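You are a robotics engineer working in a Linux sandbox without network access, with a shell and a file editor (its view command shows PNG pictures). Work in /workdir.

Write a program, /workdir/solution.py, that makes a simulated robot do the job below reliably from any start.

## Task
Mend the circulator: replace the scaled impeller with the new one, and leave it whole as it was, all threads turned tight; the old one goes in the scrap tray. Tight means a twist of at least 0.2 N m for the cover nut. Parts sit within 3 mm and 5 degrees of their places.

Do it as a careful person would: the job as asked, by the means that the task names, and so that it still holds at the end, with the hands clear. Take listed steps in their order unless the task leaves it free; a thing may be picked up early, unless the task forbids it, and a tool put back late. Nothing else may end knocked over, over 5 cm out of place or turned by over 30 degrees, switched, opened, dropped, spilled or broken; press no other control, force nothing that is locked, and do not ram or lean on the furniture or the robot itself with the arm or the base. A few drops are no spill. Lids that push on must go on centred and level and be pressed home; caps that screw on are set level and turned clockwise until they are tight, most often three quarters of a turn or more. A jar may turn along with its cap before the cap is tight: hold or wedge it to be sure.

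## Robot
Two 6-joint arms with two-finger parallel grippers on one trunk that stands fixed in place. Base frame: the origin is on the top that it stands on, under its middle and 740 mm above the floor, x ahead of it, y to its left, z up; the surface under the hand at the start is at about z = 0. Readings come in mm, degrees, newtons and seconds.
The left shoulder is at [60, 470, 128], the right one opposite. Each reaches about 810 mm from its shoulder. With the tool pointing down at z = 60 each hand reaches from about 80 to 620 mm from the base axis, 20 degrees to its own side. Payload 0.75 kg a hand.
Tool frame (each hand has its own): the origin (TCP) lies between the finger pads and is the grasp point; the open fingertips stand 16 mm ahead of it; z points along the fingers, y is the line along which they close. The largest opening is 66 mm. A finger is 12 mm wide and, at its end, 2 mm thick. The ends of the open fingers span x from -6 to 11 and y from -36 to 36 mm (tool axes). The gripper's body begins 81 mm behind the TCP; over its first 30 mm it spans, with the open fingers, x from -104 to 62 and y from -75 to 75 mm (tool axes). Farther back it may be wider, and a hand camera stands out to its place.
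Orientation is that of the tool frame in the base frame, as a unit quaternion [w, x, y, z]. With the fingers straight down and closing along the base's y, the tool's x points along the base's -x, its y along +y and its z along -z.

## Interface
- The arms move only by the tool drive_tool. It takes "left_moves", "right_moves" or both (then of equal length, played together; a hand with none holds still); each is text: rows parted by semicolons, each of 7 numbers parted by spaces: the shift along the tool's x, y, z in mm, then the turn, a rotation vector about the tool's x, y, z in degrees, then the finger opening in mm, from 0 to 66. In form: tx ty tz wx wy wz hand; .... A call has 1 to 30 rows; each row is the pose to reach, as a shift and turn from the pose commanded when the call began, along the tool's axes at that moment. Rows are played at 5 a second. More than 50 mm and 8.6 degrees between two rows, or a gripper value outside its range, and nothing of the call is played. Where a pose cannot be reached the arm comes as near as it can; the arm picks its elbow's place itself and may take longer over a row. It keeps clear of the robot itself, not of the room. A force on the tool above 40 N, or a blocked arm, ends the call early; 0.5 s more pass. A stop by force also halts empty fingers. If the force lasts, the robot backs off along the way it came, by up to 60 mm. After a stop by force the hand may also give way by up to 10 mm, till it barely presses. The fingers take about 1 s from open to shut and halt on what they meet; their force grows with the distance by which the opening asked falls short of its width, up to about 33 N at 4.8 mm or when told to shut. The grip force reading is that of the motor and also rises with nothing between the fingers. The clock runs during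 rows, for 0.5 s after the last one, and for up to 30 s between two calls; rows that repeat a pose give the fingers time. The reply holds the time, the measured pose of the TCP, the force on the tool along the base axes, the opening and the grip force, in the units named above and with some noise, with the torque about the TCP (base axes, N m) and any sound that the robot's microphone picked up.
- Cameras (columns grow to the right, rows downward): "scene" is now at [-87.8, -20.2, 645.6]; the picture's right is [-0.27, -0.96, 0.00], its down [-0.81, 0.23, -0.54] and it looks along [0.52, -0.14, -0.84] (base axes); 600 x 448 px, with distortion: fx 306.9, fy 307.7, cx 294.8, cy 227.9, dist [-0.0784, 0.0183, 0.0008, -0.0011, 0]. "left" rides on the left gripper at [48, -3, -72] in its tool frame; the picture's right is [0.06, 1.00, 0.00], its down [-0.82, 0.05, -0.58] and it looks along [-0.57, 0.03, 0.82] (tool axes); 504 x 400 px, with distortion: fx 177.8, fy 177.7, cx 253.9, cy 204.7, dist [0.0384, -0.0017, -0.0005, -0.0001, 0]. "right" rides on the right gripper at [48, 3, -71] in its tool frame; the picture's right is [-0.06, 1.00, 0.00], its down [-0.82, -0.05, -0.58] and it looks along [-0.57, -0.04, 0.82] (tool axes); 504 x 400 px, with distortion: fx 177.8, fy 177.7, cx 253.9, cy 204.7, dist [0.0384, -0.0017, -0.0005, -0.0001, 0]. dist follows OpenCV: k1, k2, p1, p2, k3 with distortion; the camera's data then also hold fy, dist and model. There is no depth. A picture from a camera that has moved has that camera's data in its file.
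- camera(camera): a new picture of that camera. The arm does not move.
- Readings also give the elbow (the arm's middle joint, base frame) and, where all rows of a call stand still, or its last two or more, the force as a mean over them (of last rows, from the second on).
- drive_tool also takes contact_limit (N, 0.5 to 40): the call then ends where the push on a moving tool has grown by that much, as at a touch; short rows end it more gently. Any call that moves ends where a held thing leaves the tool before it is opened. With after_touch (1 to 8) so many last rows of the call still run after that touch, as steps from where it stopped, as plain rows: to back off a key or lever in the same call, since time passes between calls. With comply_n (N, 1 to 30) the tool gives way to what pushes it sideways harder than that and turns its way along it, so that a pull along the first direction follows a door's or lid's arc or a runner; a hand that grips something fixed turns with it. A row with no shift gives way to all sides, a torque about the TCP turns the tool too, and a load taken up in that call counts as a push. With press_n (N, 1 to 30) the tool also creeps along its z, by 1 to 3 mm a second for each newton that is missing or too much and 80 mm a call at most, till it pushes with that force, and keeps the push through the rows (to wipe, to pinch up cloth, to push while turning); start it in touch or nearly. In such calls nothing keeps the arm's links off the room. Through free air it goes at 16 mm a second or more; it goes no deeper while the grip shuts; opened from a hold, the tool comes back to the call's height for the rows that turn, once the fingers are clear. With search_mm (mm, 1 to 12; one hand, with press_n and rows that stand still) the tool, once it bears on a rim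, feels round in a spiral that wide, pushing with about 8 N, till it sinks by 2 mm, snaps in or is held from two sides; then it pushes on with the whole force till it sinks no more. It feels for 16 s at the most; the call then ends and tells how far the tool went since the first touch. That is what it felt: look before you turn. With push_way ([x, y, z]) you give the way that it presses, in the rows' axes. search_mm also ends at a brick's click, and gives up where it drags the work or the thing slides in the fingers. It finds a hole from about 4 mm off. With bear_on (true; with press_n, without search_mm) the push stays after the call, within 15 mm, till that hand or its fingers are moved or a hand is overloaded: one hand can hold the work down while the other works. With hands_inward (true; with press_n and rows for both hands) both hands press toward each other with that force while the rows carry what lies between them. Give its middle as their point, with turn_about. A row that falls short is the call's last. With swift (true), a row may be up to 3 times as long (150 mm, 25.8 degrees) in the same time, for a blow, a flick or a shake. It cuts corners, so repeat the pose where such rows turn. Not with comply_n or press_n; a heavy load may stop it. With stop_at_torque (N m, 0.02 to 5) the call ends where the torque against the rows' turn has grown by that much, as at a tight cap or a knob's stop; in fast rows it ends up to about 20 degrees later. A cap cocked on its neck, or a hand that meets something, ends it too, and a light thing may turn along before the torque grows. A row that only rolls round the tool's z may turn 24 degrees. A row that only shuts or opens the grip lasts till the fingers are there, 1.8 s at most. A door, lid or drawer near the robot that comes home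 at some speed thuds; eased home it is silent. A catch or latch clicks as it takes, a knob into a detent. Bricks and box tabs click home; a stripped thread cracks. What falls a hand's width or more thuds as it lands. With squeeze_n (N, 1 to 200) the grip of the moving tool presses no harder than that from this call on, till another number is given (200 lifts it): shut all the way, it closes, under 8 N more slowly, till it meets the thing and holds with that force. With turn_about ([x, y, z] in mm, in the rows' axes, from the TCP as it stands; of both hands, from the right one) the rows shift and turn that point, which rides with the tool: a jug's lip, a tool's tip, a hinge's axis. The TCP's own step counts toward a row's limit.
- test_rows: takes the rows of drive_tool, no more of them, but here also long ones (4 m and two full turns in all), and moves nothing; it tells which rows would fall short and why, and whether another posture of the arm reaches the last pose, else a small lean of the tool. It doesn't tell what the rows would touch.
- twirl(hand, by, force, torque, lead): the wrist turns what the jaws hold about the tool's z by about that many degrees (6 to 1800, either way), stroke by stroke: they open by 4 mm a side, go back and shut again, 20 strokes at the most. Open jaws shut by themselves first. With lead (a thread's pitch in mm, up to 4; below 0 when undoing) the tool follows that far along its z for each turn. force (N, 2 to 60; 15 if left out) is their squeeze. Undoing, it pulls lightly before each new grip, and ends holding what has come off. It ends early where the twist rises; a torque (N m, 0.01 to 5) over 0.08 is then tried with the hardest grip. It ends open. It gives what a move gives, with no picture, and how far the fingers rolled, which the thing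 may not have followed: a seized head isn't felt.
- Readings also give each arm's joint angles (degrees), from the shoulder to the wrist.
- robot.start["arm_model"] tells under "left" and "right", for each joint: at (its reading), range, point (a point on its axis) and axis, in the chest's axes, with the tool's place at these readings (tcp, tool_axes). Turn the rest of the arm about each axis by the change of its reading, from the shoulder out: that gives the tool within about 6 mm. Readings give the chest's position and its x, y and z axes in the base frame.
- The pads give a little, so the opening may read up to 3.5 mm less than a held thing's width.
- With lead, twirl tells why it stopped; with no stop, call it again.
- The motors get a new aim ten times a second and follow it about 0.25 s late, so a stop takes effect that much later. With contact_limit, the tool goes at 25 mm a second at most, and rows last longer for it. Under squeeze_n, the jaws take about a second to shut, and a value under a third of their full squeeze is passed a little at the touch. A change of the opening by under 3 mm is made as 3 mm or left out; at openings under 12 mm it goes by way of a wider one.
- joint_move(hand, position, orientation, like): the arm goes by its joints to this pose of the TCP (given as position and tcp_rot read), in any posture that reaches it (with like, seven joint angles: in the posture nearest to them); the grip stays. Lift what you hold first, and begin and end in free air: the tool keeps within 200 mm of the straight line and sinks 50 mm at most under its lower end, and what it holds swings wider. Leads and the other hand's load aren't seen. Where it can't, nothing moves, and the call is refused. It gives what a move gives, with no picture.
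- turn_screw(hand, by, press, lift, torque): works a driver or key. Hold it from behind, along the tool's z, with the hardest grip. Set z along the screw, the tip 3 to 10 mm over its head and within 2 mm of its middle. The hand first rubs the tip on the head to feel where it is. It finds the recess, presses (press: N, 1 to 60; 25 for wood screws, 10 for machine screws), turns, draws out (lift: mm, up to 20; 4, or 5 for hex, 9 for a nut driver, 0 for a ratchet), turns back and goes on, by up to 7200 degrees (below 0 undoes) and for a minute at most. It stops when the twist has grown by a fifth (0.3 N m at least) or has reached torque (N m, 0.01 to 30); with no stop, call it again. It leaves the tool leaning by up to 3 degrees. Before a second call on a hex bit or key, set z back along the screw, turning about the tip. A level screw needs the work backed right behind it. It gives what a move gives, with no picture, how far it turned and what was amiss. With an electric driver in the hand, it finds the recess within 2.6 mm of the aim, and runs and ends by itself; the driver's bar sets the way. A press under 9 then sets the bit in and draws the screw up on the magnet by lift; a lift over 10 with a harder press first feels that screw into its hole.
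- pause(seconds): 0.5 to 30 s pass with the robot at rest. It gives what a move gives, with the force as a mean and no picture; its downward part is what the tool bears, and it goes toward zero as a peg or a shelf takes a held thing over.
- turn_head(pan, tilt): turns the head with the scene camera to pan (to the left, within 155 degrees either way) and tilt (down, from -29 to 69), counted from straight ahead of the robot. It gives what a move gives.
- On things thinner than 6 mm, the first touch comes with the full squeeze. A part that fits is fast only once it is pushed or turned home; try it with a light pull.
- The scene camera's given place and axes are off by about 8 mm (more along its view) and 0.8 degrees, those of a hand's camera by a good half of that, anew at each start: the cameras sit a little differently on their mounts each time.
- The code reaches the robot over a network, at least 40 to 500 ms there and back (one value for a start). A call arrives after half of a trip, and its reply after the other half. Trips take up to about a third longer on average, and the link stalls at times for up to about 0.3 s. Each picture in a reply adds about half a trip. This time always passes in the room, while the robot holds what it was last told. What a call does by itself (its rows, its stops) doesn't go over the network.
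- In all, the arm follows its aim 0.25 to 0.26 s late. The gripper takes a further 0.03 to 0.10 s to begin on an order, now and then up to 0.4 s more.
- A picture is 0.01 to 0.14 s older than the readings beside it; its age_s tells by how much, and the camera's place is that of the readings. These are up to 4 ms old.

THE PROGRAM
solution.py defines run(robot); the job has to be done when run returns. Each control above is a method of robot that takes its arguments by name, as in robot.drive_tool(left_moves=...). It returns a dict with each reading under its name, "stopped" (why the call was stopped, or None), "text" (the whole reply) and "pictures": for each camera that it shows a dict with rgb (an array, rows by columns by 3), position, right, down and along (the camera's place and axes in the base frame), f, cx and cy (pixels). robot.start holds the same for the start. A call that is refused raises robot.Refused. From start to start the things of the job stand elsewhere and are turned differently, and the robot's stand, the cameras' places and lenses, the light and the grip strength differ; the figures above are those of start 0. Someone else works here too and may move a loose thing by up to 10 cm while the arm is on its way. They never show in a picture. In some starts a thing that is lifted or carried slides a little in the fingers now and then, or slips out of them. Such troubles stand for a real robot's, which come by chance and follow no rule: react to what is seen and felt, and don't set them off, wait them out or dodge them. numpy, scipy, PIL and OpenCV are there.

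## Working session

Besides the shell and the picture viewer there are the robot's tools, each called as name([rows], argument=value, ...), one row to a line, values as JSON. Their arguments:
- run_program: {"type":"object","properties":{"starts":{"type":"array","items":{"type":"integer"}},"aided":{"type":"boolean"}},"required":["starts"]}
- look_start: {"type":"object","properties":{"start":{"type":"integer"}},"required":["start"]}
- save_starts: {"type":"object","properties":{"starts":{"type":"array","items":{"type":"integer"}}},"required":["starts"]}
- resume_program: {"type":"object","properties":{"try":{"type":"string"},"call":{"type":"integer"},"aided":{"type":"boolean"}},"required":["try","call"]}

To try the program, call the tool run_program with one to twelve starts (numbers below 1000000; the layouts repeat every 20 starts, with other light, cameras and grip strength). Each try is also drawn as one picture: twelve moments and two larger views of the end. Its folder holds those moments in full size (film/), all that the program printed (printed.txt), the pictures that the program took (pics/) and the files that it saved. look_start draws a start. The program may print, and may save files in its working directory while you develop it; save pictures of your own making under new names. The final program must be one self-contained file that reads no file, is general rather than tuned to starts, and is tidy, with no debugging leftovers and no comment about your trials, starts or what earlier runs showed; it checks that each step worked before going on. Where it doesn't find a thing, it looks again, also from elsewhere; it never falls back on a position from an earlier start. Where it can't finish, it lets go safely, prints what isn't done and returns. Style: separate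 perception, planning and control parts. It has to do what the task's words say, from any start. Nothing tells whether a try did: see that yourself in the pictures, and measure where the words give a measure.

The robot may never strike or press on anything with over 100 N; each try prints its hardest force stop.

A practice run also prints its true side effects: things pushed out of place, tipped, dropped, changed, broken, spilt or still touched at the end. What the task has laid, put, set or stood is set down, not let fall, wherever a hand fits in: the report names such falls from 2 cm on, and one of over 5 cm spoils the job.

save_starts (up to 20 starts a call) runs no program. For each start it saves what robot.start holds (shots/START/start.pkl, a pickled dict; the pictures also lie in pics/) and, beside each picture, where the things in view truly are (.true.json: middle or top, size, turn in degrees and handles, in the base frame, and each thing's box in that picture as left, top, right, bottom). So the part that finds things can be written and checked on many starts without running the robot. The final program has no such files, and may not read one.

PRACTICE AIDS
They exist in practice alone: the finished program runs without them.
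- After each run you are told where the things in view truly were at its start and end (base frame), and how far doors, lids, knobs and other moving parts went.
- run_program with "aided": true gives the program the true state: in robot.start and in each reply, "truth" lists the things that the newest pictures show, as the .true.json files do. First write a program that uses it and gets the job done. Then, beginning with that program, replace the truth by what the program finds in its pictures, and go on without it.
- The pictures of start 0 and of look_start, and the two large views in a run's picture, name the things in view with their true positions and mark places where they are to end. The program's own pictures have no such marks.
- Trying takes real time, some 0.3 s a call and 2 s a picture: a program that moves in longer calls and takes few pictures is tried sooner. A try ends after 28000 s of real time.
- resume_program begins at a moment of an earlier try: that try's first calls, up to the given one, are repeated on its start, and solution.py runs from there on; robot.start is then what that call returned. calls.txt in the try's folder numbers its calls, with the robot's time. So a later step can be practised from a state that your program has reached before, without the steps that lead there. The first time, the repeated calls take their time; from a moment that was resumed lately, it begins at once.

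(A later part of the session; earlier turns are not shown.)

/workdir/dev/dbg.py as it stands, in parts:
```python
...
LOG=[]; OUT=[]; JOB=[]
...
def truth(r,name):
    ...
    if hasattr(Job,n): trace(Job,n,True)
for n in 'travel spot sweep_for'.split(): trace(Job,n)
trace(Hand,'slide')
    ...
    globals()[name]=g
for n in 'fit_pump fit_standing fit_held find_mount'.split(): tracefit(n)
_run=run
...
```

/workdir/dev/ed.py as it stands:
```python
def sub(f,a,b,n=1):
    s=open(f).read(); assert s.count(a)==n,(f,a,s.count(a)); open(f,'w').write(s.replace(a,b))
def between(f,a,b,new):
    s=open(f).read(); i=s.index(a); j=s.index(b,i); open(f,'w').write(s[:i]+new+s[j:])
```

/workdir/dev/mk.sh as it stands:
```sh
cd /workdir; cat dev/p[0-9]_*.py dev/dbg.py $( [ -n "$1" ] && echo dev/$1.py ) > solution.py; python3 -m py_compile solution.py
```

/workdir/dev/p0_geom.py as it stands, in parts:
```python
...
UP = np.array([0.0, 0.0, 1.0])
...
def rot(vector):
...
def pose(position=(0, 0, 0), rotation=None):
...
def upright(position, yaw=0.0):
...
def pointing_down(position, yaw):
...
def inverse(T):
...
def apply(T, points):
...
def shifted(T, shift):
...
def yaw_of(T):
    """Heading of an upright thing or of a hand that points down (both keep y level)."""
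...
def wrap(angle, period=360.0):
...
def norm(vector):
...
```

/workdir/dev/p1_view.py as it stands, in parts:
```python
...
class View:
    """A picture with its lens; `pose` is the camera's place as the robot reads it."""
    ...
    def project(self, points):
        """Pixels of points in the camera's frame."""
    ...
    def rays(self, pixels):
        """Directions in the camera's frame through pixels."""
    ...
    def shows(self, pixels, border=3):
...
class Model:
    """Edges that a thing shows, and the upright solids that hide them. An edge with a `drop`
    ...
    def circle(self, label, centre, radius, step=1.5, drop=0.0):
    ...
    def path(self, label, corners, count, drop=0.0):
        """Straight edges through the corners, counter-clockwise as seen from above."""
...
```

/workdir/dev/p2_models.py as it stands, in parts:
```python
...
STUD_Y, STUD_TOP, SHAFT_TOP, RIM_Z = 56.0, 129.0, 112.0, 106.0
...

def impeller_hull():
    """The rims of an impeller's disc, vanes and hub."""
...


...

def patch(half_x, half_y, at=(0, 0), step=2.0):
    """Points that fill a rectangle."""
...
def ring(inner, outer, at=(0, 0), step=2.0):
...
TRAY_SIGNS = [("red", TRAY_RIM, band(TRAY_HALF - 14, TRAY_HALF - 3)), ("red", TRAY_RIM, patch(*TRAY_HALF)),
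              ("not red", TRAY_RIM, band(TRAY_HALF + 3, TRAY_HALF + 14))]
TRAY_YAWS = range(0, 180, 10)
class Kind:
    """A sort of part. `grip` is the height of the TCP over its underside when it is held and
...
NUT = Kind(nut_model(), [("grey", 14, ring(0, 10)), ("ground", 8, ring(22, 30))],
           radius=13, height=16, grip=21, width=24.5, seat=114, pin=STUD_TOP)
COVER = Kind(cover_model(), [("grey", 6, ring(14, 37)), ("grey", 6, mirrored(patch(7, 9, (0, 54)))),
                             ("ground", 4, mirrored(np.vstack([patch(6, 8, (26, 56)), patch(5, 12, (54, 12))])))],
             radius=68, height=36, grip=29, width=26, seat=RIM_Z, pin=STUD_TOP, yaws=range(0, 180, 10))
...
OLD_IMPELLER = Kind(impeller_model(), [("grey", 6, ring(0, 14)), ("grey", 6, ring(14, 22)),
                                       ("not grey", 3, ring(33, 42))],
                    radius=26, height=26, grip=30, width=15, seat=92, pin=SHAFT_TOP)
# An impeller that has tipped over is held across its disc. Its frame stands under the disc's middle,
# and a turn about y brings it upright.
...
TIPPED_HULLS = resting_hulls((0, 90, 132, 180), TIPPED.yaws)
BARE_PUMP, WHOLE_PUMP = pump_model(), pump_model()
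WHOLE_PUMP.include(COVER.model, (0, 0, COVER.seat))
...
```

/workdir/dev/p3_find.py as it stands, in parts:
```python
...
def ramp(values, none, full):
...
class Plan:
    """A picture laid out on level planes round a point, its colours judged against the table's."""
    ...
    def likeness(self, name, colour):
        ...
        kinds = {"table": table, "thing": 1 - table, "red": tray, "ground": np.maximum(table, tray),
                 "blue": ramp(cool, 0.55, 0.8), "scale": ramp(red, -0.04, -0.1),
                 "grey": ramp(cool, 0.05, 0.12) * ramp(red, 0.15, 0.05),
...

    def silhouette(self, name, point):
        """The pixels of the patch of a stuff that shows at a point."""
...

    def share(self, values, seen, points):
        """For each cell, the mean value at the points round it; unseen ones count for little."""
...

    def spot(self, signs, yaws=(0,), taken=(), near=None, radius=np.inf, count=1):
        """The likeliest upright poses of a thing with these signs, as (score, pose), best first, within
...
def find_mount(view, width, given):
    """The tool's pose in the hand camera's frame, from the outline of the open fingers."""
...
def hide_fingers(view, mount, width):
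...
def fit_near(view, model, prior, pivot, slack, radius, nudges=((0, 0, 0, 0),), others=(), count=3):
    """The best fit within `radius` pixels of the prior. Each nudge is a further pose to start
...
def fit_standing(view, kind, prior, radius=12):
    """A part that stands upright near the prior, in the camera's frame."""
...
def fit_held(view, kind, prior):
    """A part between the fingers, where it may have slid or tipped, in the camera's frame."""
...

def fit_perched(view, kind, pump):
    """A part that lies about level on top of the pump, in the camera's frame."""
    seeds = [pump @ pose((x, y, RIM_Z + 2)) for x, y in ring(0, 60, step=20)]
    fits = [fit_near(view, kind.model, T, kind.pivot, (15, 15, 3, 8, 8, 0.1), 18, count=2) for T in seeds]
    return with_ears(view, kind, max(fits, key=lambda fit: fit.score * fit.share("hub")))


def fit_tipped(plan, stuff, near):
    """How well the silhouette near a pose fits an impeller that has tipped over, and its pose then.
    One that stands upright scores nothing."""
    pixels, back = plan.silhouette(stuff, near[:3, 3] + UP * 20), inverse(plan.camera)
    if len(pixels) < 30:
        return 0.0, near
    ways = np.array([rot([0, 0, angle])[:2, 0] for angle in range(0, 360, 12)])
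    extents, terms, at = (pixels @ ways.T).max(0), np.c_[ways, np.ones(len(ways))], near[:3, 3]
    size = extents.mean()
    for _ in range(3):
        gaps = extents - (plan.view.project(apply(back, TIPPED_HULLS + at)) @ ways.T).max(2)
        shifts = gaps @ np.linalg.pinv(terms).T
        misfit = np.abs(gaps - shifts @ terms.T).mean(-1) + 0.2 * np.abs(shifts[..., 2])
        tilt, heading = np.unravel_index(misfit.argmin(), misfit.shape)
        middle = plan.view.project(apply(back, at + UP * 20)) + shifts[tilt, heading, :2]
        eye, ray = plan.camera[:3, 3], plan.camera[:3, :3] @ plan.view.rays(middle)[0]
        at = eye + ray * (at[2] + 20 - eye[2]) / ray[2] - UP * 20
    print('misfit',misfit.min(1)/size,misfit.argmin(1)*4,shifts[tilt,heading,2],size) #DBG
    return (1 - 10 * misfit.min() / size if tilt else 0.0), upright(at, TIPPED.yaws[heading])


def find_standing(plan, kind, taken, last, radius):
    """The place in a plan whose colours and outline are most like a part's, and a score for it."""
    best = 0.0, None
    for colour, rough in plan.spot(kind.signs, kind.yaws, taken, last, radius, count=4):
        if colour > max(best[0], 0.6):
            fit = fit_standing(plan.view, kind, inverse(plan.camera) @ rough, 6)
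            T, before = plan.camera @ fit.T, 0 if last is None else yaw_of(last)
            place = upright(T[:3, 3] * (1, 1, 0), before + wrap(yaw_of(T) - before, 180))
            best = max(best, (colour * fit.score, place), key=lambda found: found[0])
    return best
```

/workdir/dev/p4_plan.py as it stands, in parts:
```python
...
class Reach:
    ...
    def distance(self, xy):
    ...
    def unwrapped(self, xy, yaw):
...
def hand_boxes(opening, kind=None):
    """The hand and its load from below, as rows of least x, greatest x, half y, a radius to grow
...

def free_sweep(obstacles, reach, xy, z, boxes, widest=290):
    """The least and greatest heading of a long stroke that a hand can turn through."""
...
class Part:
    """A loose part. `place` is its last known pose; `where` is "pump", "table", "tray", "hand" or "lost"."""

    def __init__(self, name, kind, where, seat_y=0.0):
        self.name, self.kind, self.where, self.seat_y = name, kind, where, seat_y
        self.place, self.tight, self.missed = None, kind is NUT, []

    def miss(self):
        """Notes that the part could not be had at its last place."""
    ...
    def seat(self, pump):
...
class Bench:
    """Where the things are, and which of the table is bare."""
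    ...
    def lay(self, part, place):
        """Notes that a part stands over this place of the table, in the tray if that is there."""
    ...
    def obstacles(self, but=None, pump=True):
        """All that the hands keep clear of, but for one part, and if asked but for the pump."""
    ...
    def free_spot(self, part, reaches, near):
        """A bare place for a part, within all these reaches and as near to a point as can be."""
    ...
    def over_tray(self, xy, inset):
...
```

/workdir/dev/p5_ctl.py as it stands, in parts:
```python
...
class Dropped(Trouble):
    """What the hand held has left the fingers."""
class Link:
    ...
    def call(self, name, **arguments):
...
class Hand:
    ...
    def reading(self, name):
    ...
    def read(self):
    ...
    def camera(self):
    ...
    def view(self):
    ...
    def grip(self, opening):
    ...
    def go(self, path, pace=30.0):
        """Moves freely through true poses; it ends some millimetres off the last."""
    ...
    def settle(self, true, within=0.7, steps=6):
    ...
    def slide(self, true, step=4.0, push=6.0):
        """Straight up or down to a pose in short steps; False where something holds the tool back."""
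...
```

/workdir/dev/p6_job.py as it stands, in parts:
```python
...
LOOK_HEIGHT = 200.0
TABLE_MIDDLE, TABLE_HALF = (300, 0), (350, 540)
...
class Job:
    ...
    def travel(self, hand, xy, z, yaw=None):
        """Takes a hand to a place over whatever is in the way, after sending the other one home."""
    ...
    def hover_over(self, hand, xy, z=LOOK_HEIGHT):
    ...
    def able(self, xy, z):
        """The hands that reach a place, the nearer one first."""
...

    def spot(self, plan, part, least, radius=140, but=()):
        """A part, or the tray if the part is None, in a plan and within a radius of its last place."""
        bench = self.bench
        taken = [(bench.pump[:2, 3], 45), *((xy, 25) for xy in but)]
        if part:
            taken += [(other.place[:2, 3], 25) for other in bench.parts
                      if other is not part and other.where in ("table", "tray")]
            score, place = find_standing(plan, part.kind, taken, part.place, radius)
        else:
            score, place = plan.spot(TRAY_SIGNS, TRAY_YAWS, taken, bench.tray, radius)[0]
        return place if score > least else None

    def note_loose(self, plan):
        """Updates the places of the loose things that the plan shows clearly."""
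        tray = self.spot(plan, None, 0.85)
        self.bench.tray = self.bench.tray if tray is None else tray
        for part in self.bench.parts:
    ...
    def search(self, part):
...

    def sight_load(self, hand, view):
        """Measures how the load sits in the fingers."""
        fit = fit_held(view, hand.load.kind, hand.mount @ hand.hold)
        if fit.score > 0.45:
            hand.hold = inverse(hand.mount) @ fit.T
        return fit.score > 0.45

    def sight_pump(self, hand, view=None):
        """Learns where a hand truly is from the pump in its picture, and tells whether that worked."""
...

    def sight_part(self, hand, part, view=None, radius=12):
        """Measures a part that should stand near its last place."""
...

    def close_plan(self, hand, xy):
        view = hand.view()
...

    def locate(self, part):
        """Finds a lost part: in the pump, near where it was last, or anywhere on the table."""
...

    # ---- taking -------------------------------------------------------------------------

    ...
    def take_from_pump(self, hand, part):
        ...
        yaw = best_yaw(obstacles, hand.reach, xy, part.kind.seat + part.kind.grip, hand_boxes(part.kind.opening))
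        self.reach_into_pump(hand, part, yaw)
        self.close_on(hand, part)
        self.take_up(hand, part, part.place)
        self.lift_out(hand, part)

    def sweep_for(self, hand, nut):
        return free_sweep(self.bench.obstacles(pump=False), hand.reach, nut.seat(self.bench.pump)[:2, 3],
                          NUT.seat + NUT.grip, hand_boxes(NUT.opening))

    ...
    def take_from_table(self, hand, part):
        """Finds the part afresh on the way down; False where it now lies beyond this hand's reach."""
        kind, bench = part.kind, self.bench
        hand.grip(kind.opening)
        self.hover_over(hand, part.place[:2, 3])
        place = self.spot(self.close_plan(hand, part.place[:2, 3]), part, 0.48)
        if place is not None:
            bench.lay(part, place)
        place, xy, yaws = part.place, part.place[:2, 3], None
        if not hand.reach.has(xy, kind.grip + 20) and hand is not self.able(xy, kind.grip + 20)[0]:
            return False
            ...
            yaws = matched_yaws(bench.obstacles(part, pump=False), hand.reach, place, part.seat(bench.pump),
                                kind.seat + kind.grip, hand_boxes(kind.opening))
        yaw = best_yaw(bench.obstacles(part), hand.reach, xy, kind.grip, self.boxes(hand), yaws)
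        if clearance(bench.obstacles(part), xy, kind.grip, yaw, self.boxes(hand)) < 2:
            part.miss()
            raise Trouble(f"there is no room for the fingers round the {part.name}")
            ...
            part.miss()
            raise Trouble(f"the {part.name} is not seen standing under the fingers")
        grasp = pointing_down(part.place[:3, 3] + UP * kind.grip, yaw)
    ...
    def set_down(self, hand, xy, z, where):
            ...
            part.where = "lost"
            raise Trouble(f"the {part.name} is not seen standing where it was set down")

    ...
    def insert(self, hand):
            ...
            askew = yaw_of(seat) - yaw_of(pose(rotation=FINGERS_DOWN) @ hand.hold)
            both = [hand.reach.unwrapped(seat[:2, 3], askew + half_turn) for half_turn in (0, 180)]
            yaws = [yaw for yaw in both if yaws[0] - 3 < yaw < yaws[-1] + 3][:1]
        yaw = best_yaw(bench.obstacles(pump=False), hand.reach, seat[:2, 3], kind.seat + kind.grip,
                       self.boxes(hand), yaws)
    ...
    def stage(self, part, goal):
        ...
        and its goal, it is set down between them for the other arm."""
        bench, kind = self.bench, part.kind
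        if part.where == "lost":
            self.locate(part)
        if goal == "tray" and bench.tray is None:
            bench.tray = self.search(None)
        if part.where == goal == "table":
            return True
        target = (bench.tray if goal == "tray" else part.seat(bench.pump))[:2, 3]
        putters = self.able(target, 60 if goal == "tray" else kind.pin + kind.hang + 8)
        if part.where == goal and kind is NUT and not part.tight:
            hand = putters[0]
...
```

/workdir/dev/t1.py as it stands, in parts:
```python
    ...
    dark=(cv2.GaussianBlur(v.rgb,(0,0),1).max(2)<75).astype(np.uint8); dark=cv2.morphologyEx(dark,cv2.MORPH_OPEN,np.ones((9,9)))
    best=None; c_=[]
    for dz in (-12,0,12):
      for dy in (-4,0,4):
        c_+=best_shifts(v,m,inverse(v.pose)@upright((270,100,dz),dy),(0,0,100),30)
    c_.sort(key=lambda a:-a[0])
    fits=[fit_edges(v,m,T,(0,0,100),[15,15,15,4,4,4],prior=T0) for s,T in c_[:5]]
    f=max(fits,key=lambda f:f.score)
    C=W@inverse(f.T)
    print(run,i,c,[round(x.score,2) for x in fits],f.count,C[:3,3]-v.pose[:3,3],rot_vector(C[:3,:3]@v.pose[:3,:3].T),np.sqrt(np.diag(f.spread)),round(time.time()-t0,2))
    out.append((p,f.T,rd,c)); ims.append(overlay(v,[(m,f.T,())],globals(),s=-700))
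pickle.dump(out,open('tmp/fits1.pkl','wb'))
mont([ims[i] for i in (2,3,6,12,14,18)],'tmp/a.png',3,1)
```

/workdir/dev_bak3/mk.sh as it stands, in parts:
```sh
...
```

View /workdir/tmp/m.png

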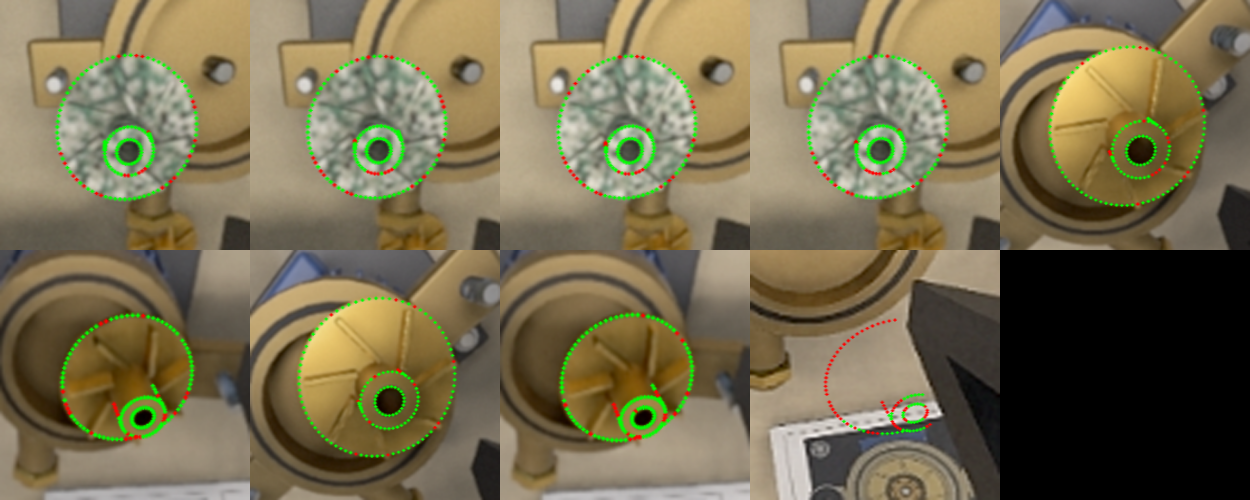

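```bash
cd /workdir && python3 - <<'E'
import sys; sys.path.insert(0,'dev')
from ed import *
f='dev/p2_models.py'
between(f,'def impeller_hull():','def patch(','''def hull_model(rims):
    """A bare hull of level circles, given by radius and height."""
    model = Model()
    for radius, z in rims:
        model.circle("hull", (0, 0, z), radius, 4)
    return model


def resting_impellers(tilts, headings):
    """An impeller's hull as it rests in each of these ways, with its disc's middle over the origin."""
    points = hull_model([(26, -1.5), (26, 1.5), (22.5, 9.5), (8, 24.5)]).points
    hulls = [points @ rot([0, -tilt, 0]).T for tilt in tilts]
    hulls = [hull - UP * hull[:, 2].min() for hull in hulls]
    return np.array([[hull @ rot([0, 0, heading]).T for heading in headings] for hull in hulls])


''')
between(f,'# An impeller that has tipped over','BARE_PUMP, WHOLE_PUMP','''# The scaled impeller after it has tipped over. It is held across the level diameter of its disc, its y.
TIPPED = Kind(hull_model([(20, 0), (28, 22), (20, 44)]), [("scale", 20, ring(0, 10)), ("not scale", 20, ring(35, 42))],
              radius=28, height=52, grip=27, width=51, seat=92, pin=SHAFT_TOP)
RESTING_TILTS, RESTING_HEADINGS = (0, 90, 132, 180), range(0, 360, 4)
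RESTING_HULLS = resting_impellers(RESTING_TILTS, RESTING_HEADINGS)
''')
f='dev/p3_find.py'
sub(f,'ramp(red, -0.04, -0.1)','ramp(red, -0.04, -0.13)')
between(f,'    def silhouette(','    def share(','''    def silhouettes(self, name, point):
        """The pixels of the patch of a stuff that shows at a point, with its colour judged ever more strictly."""
        likeness = self.likeness(name, self.colour) * ~self.view.hidden
        pixels = self.view.project(apply(inverse(self.camera), point + np.pad(ring(0, 16), ((0, 0), (0, 1)))))
        u, v = np.round(pixels[self.view.shows(pixels)]).astype(int).T
        for least in (0.33, 0.66, 0.99):
            mask = (likeness > least).astype(np.uint8)
            for operation in (cv2.MORPH_CLOSE, cv2.MORPH_OPEN):
                mask = cv2.morphologyEx(mask, operation, np.ones((3, 3), np.uint8))
            labels = cv2.connectedComponents(mask)[1]
            votes = np.bincount(labels[v, u], minlength=2)[1:]
            if votes.max() > len(pixels) / 10:
                yield np.argwhere(labels == votes.argmax() + 1)[:, ::-1]

''')
s=open(f).read(); i=s.index('def fit_perched')
open(f,'w').write(s[:i]+'''def fit_perched(view, kind, pump):
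    """An impeller that lies about level on top of the pump, in the camera's frame."""
    seeds = [pump @ pose((x, y, RIM_Z + 2)) for x, y in ring(0, 60, step=20)]
    fits = [fit_near(view, kind.model, T, kind.pivot, (15, 15, 3, 8, 8, 0.1), 18, count=2) for T in seeds]
    return max(fits, key=lambda fit: fit.score * fit.share("hub"))


def fit_resting(plan, pixels, at):
    """How an impeller near a point rests so as to fill a silhouette: the misfit, its tilt and its pose."""
    ways, back = np.array([rot([0, 0, angle])[:2, 0] for angle in range(0, 360, 12)]), inverse(plan.camera)
    extents, terms = (pixels @ ways.T).max(0), np.c_[ways, np.ones(len(ways))]
    for _ in range(3):
        excess = extents - (plan.view.project(apply(back, RESTING_HULLS + at)) @ ways.T).max(2)
        shifts = excess @ np.linalg.pinv(terms).T
        misfit = np.abs(excess - shifts @ terms.T).mean(-1) + 0.2 * np.abs(shifts[..., 2])
        tilt, heading = np.unravel_index(misfit.argmin(), misfit.shape)
        middle = plan.view.project(apply(back, at + UP * 20)) + shifts[tilt, heading, :2]
        eye, ray = plan.camera[:3, 3], plan.camera[:3, :3] @ plan.view.rays(middle)[0]
        at = eye + ray * (at[2] + 20 - eye[2]) / ray[2] - UP * 20
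    print('misfit',(100*misfit.min(1)/extents.mean()).round(1),RESTING_HEADINGS[heading],at) #DBG
    return misfit.min() / extents.mean(), RESTING_TILTS[tilt], upright(at, RESTING_HEADINGS[heading])


def fit_lying(plan, kind, near, radius):
    """How well a part that lies on a surface near a pose fits the picture, and its pose then."""
    if kind is TIPPED:
        fits = [fit_resting(plan, pixels, near[:3, 3]) for pixels in plan.silhouettes("scale", near[:3, 3] + UP * 20)]
        misfit, tilt, place = min(fits, key=lambda fit: fit[0], default=(1, 0, near))
        return (1 - 10 * misfit if tilt else 0.0), place
    fit = fit_standing(plan.view, kind, inverse(plan.camera) @ near, radius)
    return fit.score, plan.camera @ fit.T


def find_part(plan, kind, taken, last, radius):
    """The place in a plan whose colours and outline are most like a part's, and a score for it."""
    best = 0.0, None
    for colour, rough in plan.spot(kind.signs, kind.yaws, taken, last, radius, count=4):
        if colour > max(best[0], 0.6):
            (outline, T), before = fit_lying(plan, kind, rough, 6), 0 if last is None else yaw_of(last)
            place = upright(T[:3, 3] * (1, 1, 0), before + wrap(yaw_of(T) - before, 180))
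            best = max(best, (colour * outline, place), key=lambda found: found[0])
    return best
''')
f='dev/p4_plan.py'
sub(f,'''    """A loose part. `place` is its last known pose; `where` is "pump", "table", "tray", "hand" or "lost"."""
''','''    """A loose part. `place` is its last known pose; `where` is "pump", "table", "tray", "hand" or "lost".
    `kind` is how it was last seen, one of the `kinds` that it is looked for as."""
''')
sub(f,'''        self.place, self.tight, self.missed = None, kind is NUT, []
''','''        self.kinds, self.place, self.tight, self.missed = [kind], None, kind is NUT, []
''')
sub(f,'''def free_sweep(''','''def aligned_yaws(reach, xy, yaw):
    """The headings within an arm's reach at which the fingers close along the same line as at this one."""
    both = [reach.unwrapped(xy, yaw + half_turn) for half_turn in (0, 180)]
    return [yaw for yaw in both if abs(yaw - reach.heading(xy)) < reach.ROLL + 3]


def free_sweep(''')
f='dev/p6_job.py'
between(f,'    def spot(self','    def note_loose','''    def spot(self, plan, part, least, radius=140, but=()):
        """A part, or the tray if the part is None, in a plan and within a radius of its last place."""
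        bench = self.bench
        taken = [(bench.pump[:2, 3], 45), *((xy, 25) for xy in but)]
        if part is None:
            score, place = plan.spot(TRAY_SIGNS, TRAY_YAWS, taken, bench.tray, radius)[0]
            return place if score > least else None
        taken += [(other.place[:2, 3], 25) for other in bench.parts
                  if other is not part and other.where in ("table", "tray")]
        for kind in part.kinds:
            score, place = find_part(plan, kind, taken, part.place, radius)
            if score > least:
                part.kind = kind
                return place

''')
between(f,'    def sight_load(self','    def sight_pump','''    def sight_load(self, hand, view):
        """Measures how an upright load sits in the fingers."""
        if hand.load.kind is not TIPPED:
            fit = fit_held(view, hand.load.kind, hand.mount @ hand.hold)
            hand.hold = inverse(hand.mount) @ fit.T if fit.score > 0.45 else hand.hold

''')
between(f,'    def sight_part(self','    def close_plan','''    def sight_part(self, hand, part, radius=12):
        """Measures a part that should lie near its last place."""
        score, place = fit_lying(self.close_plan(hand, part.place[:2, 3]), part.kind, part.place, radius)
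        if score > 0.45:
            part.place = place
        return score > 0.45

''')
between(f,'    def locate(self','    # ---- taking','''    def find_on_pump(self, hand, part):
        """Whether an impeller lies on top of the pump."""
        self.visit_pump(hand)
        fit = fit_perched(hand.view(), part.kinds[-1], inverse(hand.camera) @ self.bench.pump)
        if fit.score > 0.65:
            hub = apply(hand.camera @ fit.T, UP * 20)
            part.where, part.kind, part.place = "pump", part.kinds[-1], upright(hub - UP * 20)
        return fit.score > 0.65

    def locate(self, part):
        """Finds a lost part: in or on the pump, near where it was last, or anywhere on the table."""
        bench = self.bench
        if part is bench.old:
            part.kinds = [TIPPED, OLD_IMPELLER]
        if part.place is not None:
            xy = part.place[:2, 3]
            hand, from_seat = self.busy or self.able(xy, LOOK_HEIGHT)[0], norm(xy - part.seat(bench.pump)[:2, 3])
            hand.grip(66)
            if from_seat < 20:
                self.hover_over(hand, xy, part.kind.pin + 50)
                if self.find_in_pump(hand, part):
                    return
            if from_seat < 110 and part in (bench.old, bench.new) and self.find_on_pump(hand, part):
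                return
            self.hover_over(hand, xy - (40, 0))
            place = self.spot(self.close_plan(hand, xy), part, 0.55)
        bench.lay(part, self.search(part) if part.place is None or place is None else place)

''')
sub(f,'''        kind, bench = part.kind, self.bench
        hand.grip(kind.opening)
        self.hover_over(hand, part.place[:2, 3])
''','''        bench = self.bench
        hand.grip(part.kind.opening)
        self.hover_over(hand, part.place[:2, 3])
''')
sub(f,'''        place, xy, yaws = part.place, part.place[:2, 3], None
''','''        kind, place, xy, yaws = part.kind, part.place, part.place[:2, 3], None
        if hand.opening != kind.opening:
            hand.grip(kind.opening)
''')
sub(f,'''                                kind.seat + kind.grip, hand_boxes(kind.opening))
        yaw = best''','''                                kind.seat + kind.grip, hand_boxes(kind.opening))
        elif kind is TIPPED:
            yaws = aligned_yaws(hand.reach, xy, yaw_of(place))
        yaw = best''')
sub(f,'is not seen standing under the fingers','is not seen under the fingers')
sub(f,'is not seen standing where it was set down','is not seen where it was set down')
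sub(f,'''            both = [hand.reach.unwrapped(seat[:2, 3], askew + half_turn) for half_turn in (0, 180)]
            yaws = [yaw for yaw in both if yaws[0] - 3 < yaw < yaws[-1] + 3][:1]
''','''            yaws = aligned_yaws(hand.reach, seat[:2, 3], askew)[:1]
''')
sub(f,'''        if part.where == goal == "table":
            return True
''','''        if part.where == goal == "table":
            return True
        if part.where == goal == "tray" and any(bench.over_tray(xy, 0) for xy in part.missed):
            return True
''')
sub(f,'''        bench, kind = self.bench, part.kind
        if part.where == "lost":
            self.locate(part)
''','''        if part.where == "lost":
            self.locate(part)
        bench, kind = self.bench, part.kind
''')
E
grep -n "find_standing\|fit_tipped\|sight_part(" dev/p[0-9]_*.py; cat > dev/r10.py <<'E'
from util import *
import os,builtins
load('p0_geom','p1_view','p2_models','p3_find','p4_plan','p5_ctl','p6_job')
last=[]
def print(*a): last.append(a)
def pic(path):
    j=json.load(open(path+'.json')); j['rgb']=cv2.imread(path+'.png')[:,:,::-1]; return j
given=inverse(pose([48,3,-71],Rotation.from_matrix(np.array([[-0.06,1,0],[-.82,-.05,-.58],[-.57,-.04,.82]]).T).as_matrix()))
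for d,names,xy in (('019_start73610',('258_scene','272_right','275_right','285_right','331_scene','333_scene','335_scene','337_scene'),(38,-112)),('018_start52919',('271_right','288_right'),(100,-75))):
  m=find_mount(View(pic(f'/workdir/runs/{d}/pics/007_right')),66,given)
  for n in names:
    if n=='288_right': xy=(135,-10)
    v=View(pic(f'/workdir/runs/{d}/pics/'+n)); cam=v.pose
    if 'right' in n: cam=v.pose@given@inverse(m.T); hide_fingers(v,m.T,66 if n=='285_right' else 33)
    plan=Plan(v,cam,xy,(210,210)) if 'right' in n else Plan(v,cam,TABLE_MIDDLE,TABLE_HALF)
    s,T=find_part(plan,TIPPED,[],None,np.inf); builtins.print(n,round(s,2),T is not None and (T[:3,3],yaw_of(T)))
for d in sorted(glob.glob('/workdir/runs/01[34]_*')):
    if not os.path.exists(d+'/extra.pkl'): continue
    S=snaps(os.path.basename(d))
    out=[]
    for s in S:
        if 'parts' not in s: continue
        for name,where,place in s['parts']:
            if name=='scaled impeller' and where in('tray','table') and s['tag'] in('sight_part','close_plan'):
                v=View(s['pic']); hide_fingers(v,s['mount'],s['width']); cam=s['true']@inverse(s['mount'])
                if norm(s['true'][:2,3]-place[:2,3])>60: continue
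                plan=Plan(v,cam,place[:2,3],(210,210)); last.clear()
                sc,T=fit_lying(plan,TIPPED,place,0)
                if last: out.append(f"{where[:2]}{int(s['true'][2,3])} {min((l[1] for l in last),key=min)} {'!!%.2f'%sc if sc else ''}")
    builtins.print(os.path.basename(d)[9:],*out[:3])
E
python3 dev/r10.py
```

```text
dev/p6_job.py:170:    def sight_part(self, hand, part, radius=12):
dev/p6_job.py:331:        if not self.sight_part(hand, part, radius=20):
dev/p6_job.py:370:        if not self.sight_part(hand, part):
258_scene 0.86 (array([  31.63, -100.89,    0.  ]), np.float64(-4.0))
272_right 0.82 (array([  32.46, -116.99,    0.  ]), np.float64(-8.0))
275_right 0.7 (array([  33.08, -115.36,    0.  ]), np.float64(-8.0))
285_right 0.78 (array([  32.96, -119.37,    0.  ]), np.float64(-4.0))Traceback (most recent call last):
  File "/workdir/dev/r10.py", line 13, in <module>
    v=View(pic(f'/workdir/runs/{d}/pics/'+n)); cam=v.pose
           ~~~^^^^^^^^^^^^^^^^^^^^^^^^^^^^^^
  File "/workdir/dev/r10.py", line 7, in pic
    j=json.load(open(path+'.json')); j['rgb']=cv2.imread(path+'.png')[:,:,::-1]; return j
                ~~~~^^^^^^^^^^^^^^
FileNotFoundError: [Errno 2] No such file or directory: '/workdir/runs/019_start73610/pics/331_scene.json'
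```

```bash
cd /workdir && N=$(ls runs/019_start73610/pics | grep scene.png | awk -F_ '$1>286' | head -5 | sed 's/.png//' | sed "s/.*/'&'/" | paste -sd,); sed -i "s/'331_scene','333_scene','335_scene','337_scene'/$N/" dev/r10.py; python3 dev/r10.py
```

```text
258_scene 0.86 (array([  31.63, -100.89,    0.  ]), np.float64(-4.0))
272_right 0.82 (array([  32.46, -116.99,    0.  ]), np.float64(-8.0))
275_right 0.7 (array([  33.08, -115.36,    0.  ]), np.float64(-8.0))
285_right 0.78 (array([  32.96, -119.37,    0.  ]), np.float64(-4.0))
288_scene 0.82 (array([  31.8 , -100.91,    0.  ]), np.float64(-4.0))
290_scene 0.84 (array([  37.43, -102.54,    0.  ]), np.float64(-4.0))
292_scene 0.82 (array([  26.51, -100.86,    0.  ]), np.float64(-4.0))
294_scene 0.78 (array([ 33.43, -99.55,   0.  ]), np.float64(-0.0))
296_scene 0.77 (array([  30.9 , -101.76,    0.  ]), np.float64(-0.0))
271_right 0.0 False
288_right 0.0 False
1047 tr61 [ 1.7 12.1  6.4  6.6]  tr153 [ 2.9 14.3  8.1  5.1] 
15 ta57 [ 1.9 10.8  5.1  5.4]  ta190 [ 1.8 14.7  6.1  3.4]  ta63 [2.2 9.8 5.1 5.2] 
2001 ta57 [1.3 9.9 4.2 4.8]  ta195 [ 1.4 14.4  5.5  3. ]  ta68 [1.1 9.5 4.1 3.6] 
2102 tr60 [ 2.1 12.2  6.5  6.7]  tr154 [ 3.4 14.5  8.4  5.5] 
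2203 ta56 [1.6 9.6 3.7 4.2]  ta195 [ 1.1 14.8  5.7  2.7]  ta68 [1.5 9.3 4.1 3.9] 
2304 ta55 [1.7 9.6 4.5 5. ]  ta192 [ 1.4 15.   6.5  3.1]  ta70 [ 1.3 12.2  6.5  5.3] 
2405 tr59 [ 2.7 11.7  6.1  7.1]  tr154 [ 3.4 13.1  6.8  5.2] 
2506 tr57 [ 2.7 12.7  7.1  7.8]  tr154 [ 3.4 14.6  8.2  5.7] 
2608 ta57 [1.3 9.4 4.  5. ]  ta197 [ 1.8 14.4  5.6  3.4]  ta69 [1.9 9.5 3.8 4.2] 
2709 ta53 [ 1.4 10.3  4.6  5.2]  ta194 [ 1.4 14.8  6.   2.9]  ta68 [ 1.1 10.1  4.6  4.3] 
2810 tr59 [ 2.6 12.5  6.4  6.7]  tr152 [ 3.1 13.3  7.2  5.1] 
2911 ta55 [1.2 9.9 4.6 5.3]  ta199 [ 1.4 14.8  5.9  3. ]  ta67 [ 1.5 11.   5.5  5.1] 
3000 ta55 [1.2 9.9 4.4 4.9]  ta196 [ 1.6 15.1  6.6  3.3]  ta67 [ 1.2 11.4  6.   4.7] 
3001 ta57 [ 1.4 10.   4.7  5.1]  ta196 [ 1.5 13.7  5.   3.1]  ta67 [1.2 9.4 4.  4.4] 
3002
3003 ta55 [1.7 9.9 4.9 5.7]  ta193 [ 1.5 14.8  6.3  3.2]  ta66 [ 1.4 10.9  5.6  4.7] 
3005 tr59 [ 2.4 11.5  5.9  6.2]  tr155 [ 2.9 13.4  7.4  4.8] 
3008
3010 tr60 [ 2.5 11.9  6.4  6.4]  tr152 [ 2.8 13.5  7.3  4.8] 
3012 ta56 [ 1.4 10.1  4.7  5.5]  ta194 [ 1.6 14.6  6.   3.2]  ta66 [1.2 9.5 4.3 4. ] 
3014 ta55 [ 1.4 10.1  4.4  4.5]  ta192 [ 1.7 13.6  5.   3.3]  ta69 [1.2 9.7 4.2 4.3] 
3016
```

```bash
cd /workdir && python3 - <<'E'
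import sys; sys.path.insert(0,'dev')
from ed import *
f='dev/p6_job.py'
sub(f,'''        self.reach_into_pump(hand, part, yaw)
        self.close_on(hand, part)
        self.take_up(hand, part, part.place)
''','''        try:
            self.reach_into_pump(hand, part, yaw)
            self.close_on(hand, part)
        except Trouble:
            part.miss()
            raise
        self.take_up(hand, part, part.place)
''')
sub('dev/dbg.py',"'fit_pump fit_standing fit_held find_mount'","'fit_pump fit_standing fit_held fit_perched find_mount'")
sub('dev/dbg.py',"'travel spot sweep_for'","'travel spot sweep_for sight_part find_on_pump'")
E
cat > dev/tip.py <<'E'


# practice harness: tips the old impeller over, and leaves impellers on the pump's rim
RNG=[None]; DONE=set()
def rng(j):
    if RNG[0] is None: RNG[0]=np.random.default_rng(int(j.link.robot.start['pictures']['scene']['rgb'][::7,::7].sum()))
    return RNG[0]
def tell(j,hand,name,tag):
    seen=truth(j.link.call('camera',camera='scene'),name)+truth(j.link.call('camera',camera=hand.side),name)
    builtins.print(len(LOG),tag,name,'->',[((np.array(x['centre'])-j.bench.pump[:3,3]).round(),x['tilt']) for x in seen[:1]])
def release(j,hand,tag,back=None):
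    part=hand.load; hand.load=None; hand.grip(45); j.link.call('pause',seconds=2)
    if back is not None: hand.go(back)
    else: hand.slide(shifted(hand.true,UP*25),10,10)
    hand.grip(0); tell(j,hand,part.name,tag); hand.load=part
    raise Dropped('dropped by the harness')
def perch(j,hand):
    a=rng(j).uniform(0,360); r=rng(j).uniform(7,26); p=j.bench.pump[:3,3]
    hand.settle(pointing_down((*(p[:2]+rot([0,0,a])[:2,0]*r),165),hand.yaw),2,3)
    release(j,hand,'PERCH')
def tip(j,hand):
    fake=Part('x',COVER,'hand'); fake.place=hand.true
    xy=j.bench.free_spot(fake,[hand.reach],hand.reach.shoulder[:2]*0.5+(200,0)); yaw=hand.reach.heading(xy)
    j.travel(hand,xy,230,yaw); T=hand.true
    lean=[T@pose(rotation=rot([0,-a,0])) for a in (30,60,85)]
    hand.go(lean); hand.go([shifted(lean[-1],-UP*50)])
    release(j,hand,'TIP',[lean[-1],lean[1],lean[0],T])
_lift=Job.lift_out
def _l(self,hand,part):
    _lift(self,hand,part)
    if part is self.bench.old:
        if 'perch' not in DONE:
            DONE.add('perch')
            if rng(self).random()<0.5: perch(self,hand)
        if 'tip' not in DONE: DONE.add('tip'); tip(self,hand)
Job.lift_out=_l
_ins=Job.insert
def _in(self,hand):
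    if 'new' not in DONE:
        DONE.add('new'); self.travel(hand,self.bench.pump[:2,3],170); perch(self,hand)
    _ins(self,hand)
Job.insert=_in
_steps=Bench.steps
Bench.steps=lambda self:_steps(self)[:5]
E
sh dev/mk.sh tip
```

```text
(no output)
```

run_program(starts=[3000,3002,3005,3010], aided=true)

```text
start 3000: the program ran to its end; ended at 516 s after 351 calls; force stops 0; side effects: none; picture: runs/026_start3000/film.png
truly, at the start (base frame, mm): new impeller middle [194.0, -33.0, 13.0], turned 66.0 degrees; pump cover middle [270.0, 100.0, 124.0], turned -90.0 degrees; cover nut middle [270.0, 156.0, 122.0], turned -90.0 degrees; cover nut middle [270.0, 44.0, 122.0], turned -90.0 degrees; scaled impeller middle [270.0, 100.0, 105.0], turned -90.0 degrees; scrap tray top [267.0, -172.0, 4.0], turned 152.0 degrees; scrap tray middle [267.0, -172.0, 15.0], turned 152.0 degrees; leaflet middle [592.0, 248.0, 133.0], turned -96.0 degrees
truly, at the end (base frame, mm): new impeller middle [270.0, 100.0, 105.0], turned 159.0 degrees; pump cover middle [97.0, 158.0, 18.0], turned -88.0 degrees; cover nut middle [234.0, 249.0, 8.0], turned 47.0 degrees; cover nut middle [128.0, 37.0, 8.0], turned -97.0 degrees; scaled impeller middle [268.0, -174.0, 17.0], turned -42.0 degrees; scrap tray top [267.0, -172.0, 4.0], turned 152.0 degrees; scrap tray middle [267.0, -172.0, 15.0], turned 152.0 degrees
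213 Trying again: the left arm was stopped: a pose was out of its reach.
298 PERCH new impeller -> [(array([ 20.,  -2., 122.]), 9)]
298 Trying again: dropped by the harness.
352 Done: the new impeller is in, the nuts are tight and the old impeller is in the scrap tray.

start 3002: the program ran to its end; ended at 674 s after 424 calls; force stops 0; side effects: none; picture: runs/026_start3002/film.png
truly, at the start (base frame, mm): new impeller middle [246.0, -48.0, 13.0], turned -39.0 degrees; pump cover middle [120.0, -50.0, 124.0], turned -90.0 degrees; cover nut middle [120.0, 6.0, 122.0], turned -90.0 degrees; cover nut middle [120.0, -106.0, 122.0], turned -90.0 degrees; scaled impeller middle [120.0, -50.0, 105.0], turned -90.0 degrees; scrap tray top [220.0, -300.0, 4.0], turned -90.0 degrees; scrap tray middle [220.0, -300.0, 15.0], turned -90.0 degrees; leaflet middle [380.0, 229.0, 133.0], turned -98.0 degrees
truly, at the end (base frame, mm): new impeller middle [120.0, -50.0, 105.0], turned -21.0 degrees; pump cover middle [386.0, -92.0, 18.0], turned -93.0 degrees; cover nut middle [134.0, 100.0, 8.0], turned -30.0 degrees; cover nut middle [74.0, -199.0, 8.0], turned -96.0 degrees; scaled impeller middle [222.0, -299.0, 17.0], turned -91.0 degrees; scrap tray top [220.0, -300.0, 4.0], turned -90.0 degrees; scrap tray middle [220.0, -300.0, 15.0], turned -90.0 degrees; leaflet middle [380.0, 229.0, 133.0], turned -98.0 degrees
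247 Trying again: the right arm was stopped: a pose was out of its reach.
296 PERCH new impeller -> [(array([  7.,  19., 122.]), 8)]
296 Trying again: dropped by the harness.
324 Trying again: the fingers met something over the new impeller.
349 Trying again: the fingers met something over the new impeller.
371 Trying again: the fingers met something over the new impeller.
425 Done: the new impeller is in, the nuts are tight and the old impeller is in the scrap tray.

start 3005: the program ran to its end; ended at 512 s after 349 calls; force stops 0; side effects: none; picture: runs/026_start3005/film.png
truly, at the start (base frame, mm): new impeller middle [199.0, -112.0, 13.0], turned 88.0 degrees; pump cover middle [220.0, 0.0, 124.0], turned -90.0 degrees; cover nut middle [220.0, 56.0, 122.0], turned -90.0 degrees; cover nut middle [220.0, -56.0, 122.0], turned -90.0 degrees; scaled impeller middle [220.0, 0.0, 105.0], turned -90.0 degrees; scrap tray top [176.0, -245.0, 4.0], turned -158.0 degrees; leaflet middle [490.0, 117.0, 133.0], turned -106.0 degrees; scrap tray middle [176.0, -245.0, 15.0], turned -158.0 degrees
truly, at the end (base frame, mm): new impeller middle [220.0, 0.0, 105.0], turned 158.0 degrees; pump cover middle [249.0, 207.0, 18.0], turned -88.0 degrees; cover nut middle [159.0, 130.0, 8.0], turned 75.0 degrees; cover nut middle [115.0, -108.0, 8.0], turned 33.0 degrees; scaled impeller middle [174.0, -245.0, 17.0], turned -116.0 degrees; scrap tray top [176.0, -245.0, 4.0], turned -158.0 degrees; scrap tray middle [176.0, -245.0, 15.0], turned -158.0 degrees
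222 TIP scaled impeller -> [(array([ 176., -194.,   13.]), 0)]
222 Trying again: dropped by the harness.
295 PERCH new impeller -> [(array([-22.,  -7., 122.]), 9)]
295 Trying again: dropped by the harness.
350 Done: the new impeller is in, the nuts are tight and the old impeller is in the scrap tray.

start 3010: the program ran to its end; ended at 448 s after 311 calls; force stops 0; side effects: none; picture: runs/026_start3010/film.png
truly, at the start (base frame, mm): new impeller middle [238.0, -224.0, 13.0], turned 73.0 degrees; pump cover middle [220.0, -100.0, 124.0], turned -90.0 degrees; cover nut middle [220.0, -44.0, 122.0], turned -90.0 degrees; cover nut middle [220.0, -156.0, 122.0], turned -90.0 degrees; scaled impeller middle [220.0, -100.0, 105.0], turned -90.0 degrees; scrap tray top [88.0, -233.0, 4.0], turned 5.0 degrees
truly, at the end (base frame, mm): new impeller middle [220.0, -100.0, 105.0], turned -171.0 degrees; pump cover middle [431.0, -268.0, 18.0], turned -93.0 degrees; cover nut middle [160.0, 34.0, 8.0], turned -55.0 degrees; cover nut middle [296.0, -283.0, 8.0], turned 168.0 degrees; scaled impeller middle [87.0, -236.0, 17.0], turned -18.0 degrees; scrap tray top [88.0, -233.0, 4.0], turned 5.0 degrees; scrap tray middle [88.0, -233.0, 15.0], turned 5.0 degrees
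212 Trying again: the right arm was stopped: a pose was out of its reach.
258 PERCH new impeller -> [(array([ -2., -21., 122.]), 8)]
258 Trying again: dropped by the harness.
312 Done: the new impeller is in, the nuts are tight and the old impeller is in the scrap tray.
```

```bash
cd /workdir && awk '/dropped by the harness/{c++} c>=1' runs/026_start3002/trace.txt | grep -v "fit_pump" | cut -c1-230 | head -60; python3 dev/pl.py 026_start3002 @296
```

```text
  TROUBLE 296 stage new impeller[261. -39.  -0.] pump dropped by the harness
Trying again: dropped by the harness.
[296 t495] recover 
   301  slide [118.3 -30.1 236. ]@3 10 10 -> True at [118.2 -30.7 236.5] 3 w49.0 F[-2.1, -10.2, -5.7]
[302 t503] stage new impeller[118. -30. 167.] pump
[302 t503]  locate new impeller[118. -30. 167.]
   303   travel right [118. -30.] 162.0 -> None at [117.8 -26.5 151.7] 122 w66.1 F[1.0, 13.6, 1.2]
      fit_standing 304 0.31 n51 d[ 2.1 -1.4  2.8] [-0.4 -0.2 -0. ]
      fit_standing 304 0.37 n61 d[ 3.4 -0.8  2.8] [-0.4  0.6 -0. ]
   305    travel right [116. -46.] 200.0 -> None at [115.5 -43.2 190.3] 3 w66.1 F[1.6, 8.5, 0.7]
      fit_perched 307 0.84 n138 d[  4.   21.5 106.8] [-8.1  0.7 -0. ]
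   307   find_on_pump right new impeller[118. -30. 167.] -> True at [115.8 -43.3 190.2] 3 w66.1 F[1.6, 8.5, 0.7]
[308 t513]  take_from_pump right new impeller[121. -22. 107.]
   309   travel right [121. -22.] 162.6 2.3 -> None at [117.9 -24.6 157.7] 3 w33.1 F[-2.0, -10.6, -2.7]
   323   slide [120.7 -22.1 136.6]@2 8 -> False at [120.6 -21.3 139.1] 3 w32.8 F[0.1, 3.5, 5.6]
  TROUBLE 324  take_from_pump right new impeller[121. -22. 107.] the fingers met something over the new impeller
Trying again: the fingers met something over the new impeller.
[324 t535] recover 
   328  slide [120.3 -21.2 179.7]@3 10 10 -> True at [119.9 -20.8 179.3] 2 w49.0 F[0.6, -0.3, -5.2]
[329 t542] stage new impeller[121. -22. 107.] pump
[329 t542]  locate new impeller[121. -22. 107.]
   330    travel right [116. -46.] 200.0 -> None at [115.1 -43.2 190.7] 3 w65.8 F[2.6, 12.9, 2.2]
      fit_perched 332 0.70 n115 d[  3.8  14.1 108.5] [-6.9 -0.1 -0. ]
   332   find_on_pump right new impeller[121. -22. 107.] -> True at [115.  -43.5 190.9] 3 w65.8 F[2.6, 12.9, 2.2]
[333 t544]  take_from_pump right new impeller[120. -30. 108.]
   334   travel right [120. -30.] 164.3 2.2 -> None at [116.8 -27.5 163.9] 3 w32.8 F[-0.8, 0.7, 3.7]
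   348   slide [120.2 -29.9 138.3]@2 8 -> False at [120.3 -29.6 139.8] 2 w33.1 F[0.3, -0.4, 4.1]
  TROUBLE 349  take_from_pump right new impeller[120. -30. 108.] the fingers met something over the new impeller
Trying again: the fingers met something over the new impeller.
[349 t566] recover 
   353  slide [120.2 -29.3 179.9]@2 10 10 -> True at [119.7 -29.2 179.7] 2 w49.0 F[0.5, 0.4, -5.0]
[354 t573] stage new impeller[120. -30. 108.] pump
[354 t573]  locate new impeller[120. -30. 108.]
   355   travel right [120. -30.] 162.0 -> None at [119.1 -28.3 151.9] 122 w65.8 F[1.8, 12.7, 0.8]
      fit_standing 356 0.28 n46 d[-2.6 -3.5 -1.4] [ 0.2 -0.1 -0. ]
      fit_standing 356 0.30 n50 d[ 2.4 -1.2  0.7] [ 0.1 -0.3  0. ]
   357    travel right [116. -46.] 200.0 -> None at [115.7 -43.3 190.5] 3 w65.8 F[1.5, 12.1, 2.4]
      fit_perched 359 0.80 n131 d[  6.3  13.3 108.6] [-8.2 -0.8  0. ]
   359   find_on_pump right new impeller[120. -30. 108.] -> True at [116.  -43.3 190.5] 3 w65.8 F[1.5, 12.1, 2.4]
[360 t584]  take_from_pump right new impeller[122. -30. 108.]
   361   travel right [122. -30.] 164.4 1.9 -> None at [118.3 -28.3 163.9] 2 w32.8 F[-0.8, 0.1, 2.4]
   370   slide [122.4 -30.3 138.4]@2 8 -> False at [122.7 -30.2 139.8] 2 w33.1 F[-0.8, -0.9, 5.0]
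  TROUBLE 371  take_from_pump right new impeller[122. -30. 108.] the fingers met something over the new impeller
Trying again: the fingers met something over the new impeller.
[371 t599] recover 
   376  slide [122.6 -30.2 179.6]@2 10 10 -> True at [122.5 -29.5 181. ] 2 w49.0 F[1.3, 8.6, 0.1]
[377 t607] stage new impeller[122. -30. 108.] pump
[377 t607]  locate new impeller[122. -30. 108.]
   378   travel right [122. -30.] 162.0 -> None at [121.6 -28.  162.2] 121 w66.1 F[0.6, 1.8, 4.2]
      fit_standing 379 0.32 n52 d[-1.6 -3.3 -1.4] [ 0.1 -0.  -0. ]
      fit_standing 379 0.26 n43 d[-0.6 -3.4 -4.2] [ 0.1 -0.  -0. ]
   380    travel right [116. -46.] 200.0 -> None at [115.5 -42.4 190.9] 3 w66.1 F[2.3, 12.0, 3.2]
      fit_perched 382 0.74 n122 d[  5.9   8.1 109.5] [-7.7  3.6 -0. ]
   382   find_on_pump right new impeller[122. -30. 108.] -> True at [115.7 -42.4 191.3] 3 w66.1 F[2.3, 12.0, 3.2]
[383 t617]  take_from_pump right new impeller[124. -36. 109.]
   384   travel right [124. -36.] 165.3 1.7 -> None at [118.2 -33.3 166.1] 3 w33.1 F[-0.8, 1.6, 4.3]
   391   slide [123.6 -35.6 139.3]@2 8 -> True at [123.4 -34.6 140.2] 2 w33.1 F[0.3, -0.1, 5.2]
   395   slide [123.6 -34.6 154. ]@2 6 10 -> True at [125.1 -33.9 156.3] 2 w14.2 F[0.3, -1.5, -4.3]
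[396 t635]  insert right
   396   travel right [116. -46.] 162.0 2.4 -> None at [116.3 -43.7 153.5] 3 w14.2 F[1.7, 11.1, 0.9]
310_r 173 -293 131; 312_r 170 -293 226; 315_r 211 -34 268; 317_r 198 -27 136; 336_s; 337_r 69 -28 266; 346_r 138 -68 223; 348_r 68 -40 261; 349_r 68 -40 261; 352_r 70 -21 229; 374_r 67 -40 262; 375_r 67 -40 262; 379_r 68 -25 235; 401_r 139 -71 223; 403_r 68 -40 262; 404_r 68 -40 262; 407_r 70 -26 235; 425_r 141 -72 233; 427_r 68 -40 263; 428_r 68 -40 263; 431_r 70 -31 237; 443_r 68 -40 224; 448_r 69 -44 222; 465_r 70 -43 219; 
```

```bash
cd /workdir && python3 - <<'E'
import sys; sys.path.insert(0,'dev')
from ed import *
f='dev/p6_job.py'
sub(f,'''        """Whether an impeller lies on top of the pump."""
''','''        """Whether an impeller lies on top of the pump; it may lean, so its hub is to be gripped a little higher."""
''')
sub(f,'upright(hub - UP * 20)','upright(hub - UP * 16.5)')
f='dev/tip.py'
between(f,"    xy=j.bench.free_spot","_lift=Job",'''    best=None
    for _ in range(60):
        near=hand.reach.shoulder[:2]+rot([0,0,rng(j).uniform(-10,70)*-np.sign(hand.reach.shoulder[1])])[:2,0]*520
        xy=j.bench.free_spot(fake,[hand.reach],near); ob=j.bench.obstacles(); way=(hand.reach.shoulder[:2]-xy)/hand.reach.distance(xy)
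        clear=min(np.linalg.norm(ob[ob[:,2]>50][:,:2]-(xy+way*s),axis=1).min() for s in (0,80,160,240))
        sc=min(clear,110)+min(hand.reach.distance(xy),470)/2
        if best is None or sc>best[0]: best=sc,xy
    xy=best[1]; yaw=hand.reach.heading(xy)
    j.travel(hand,xy,200,yaw); T=hand.true
    lean=[T@pose(rotation=rot([0,-a,0])) for a in (30,60,90,102)]
    try: hand.go(lean); hand.go([shifted(lean[-1],-UP*40)])
    except Trouble as e: builtins.print('harness',e,hand.reach.distance(xy),hand.reading('joint angles'))
    release(j,hand,'TIP',[lean[2],lean[1],lean[0],T])
''')
sub(f,"rng(self).random()<0.5","rng(self).random()<0.6")
E
sh dev/mk.sh tip
```

```text
(no output)
```

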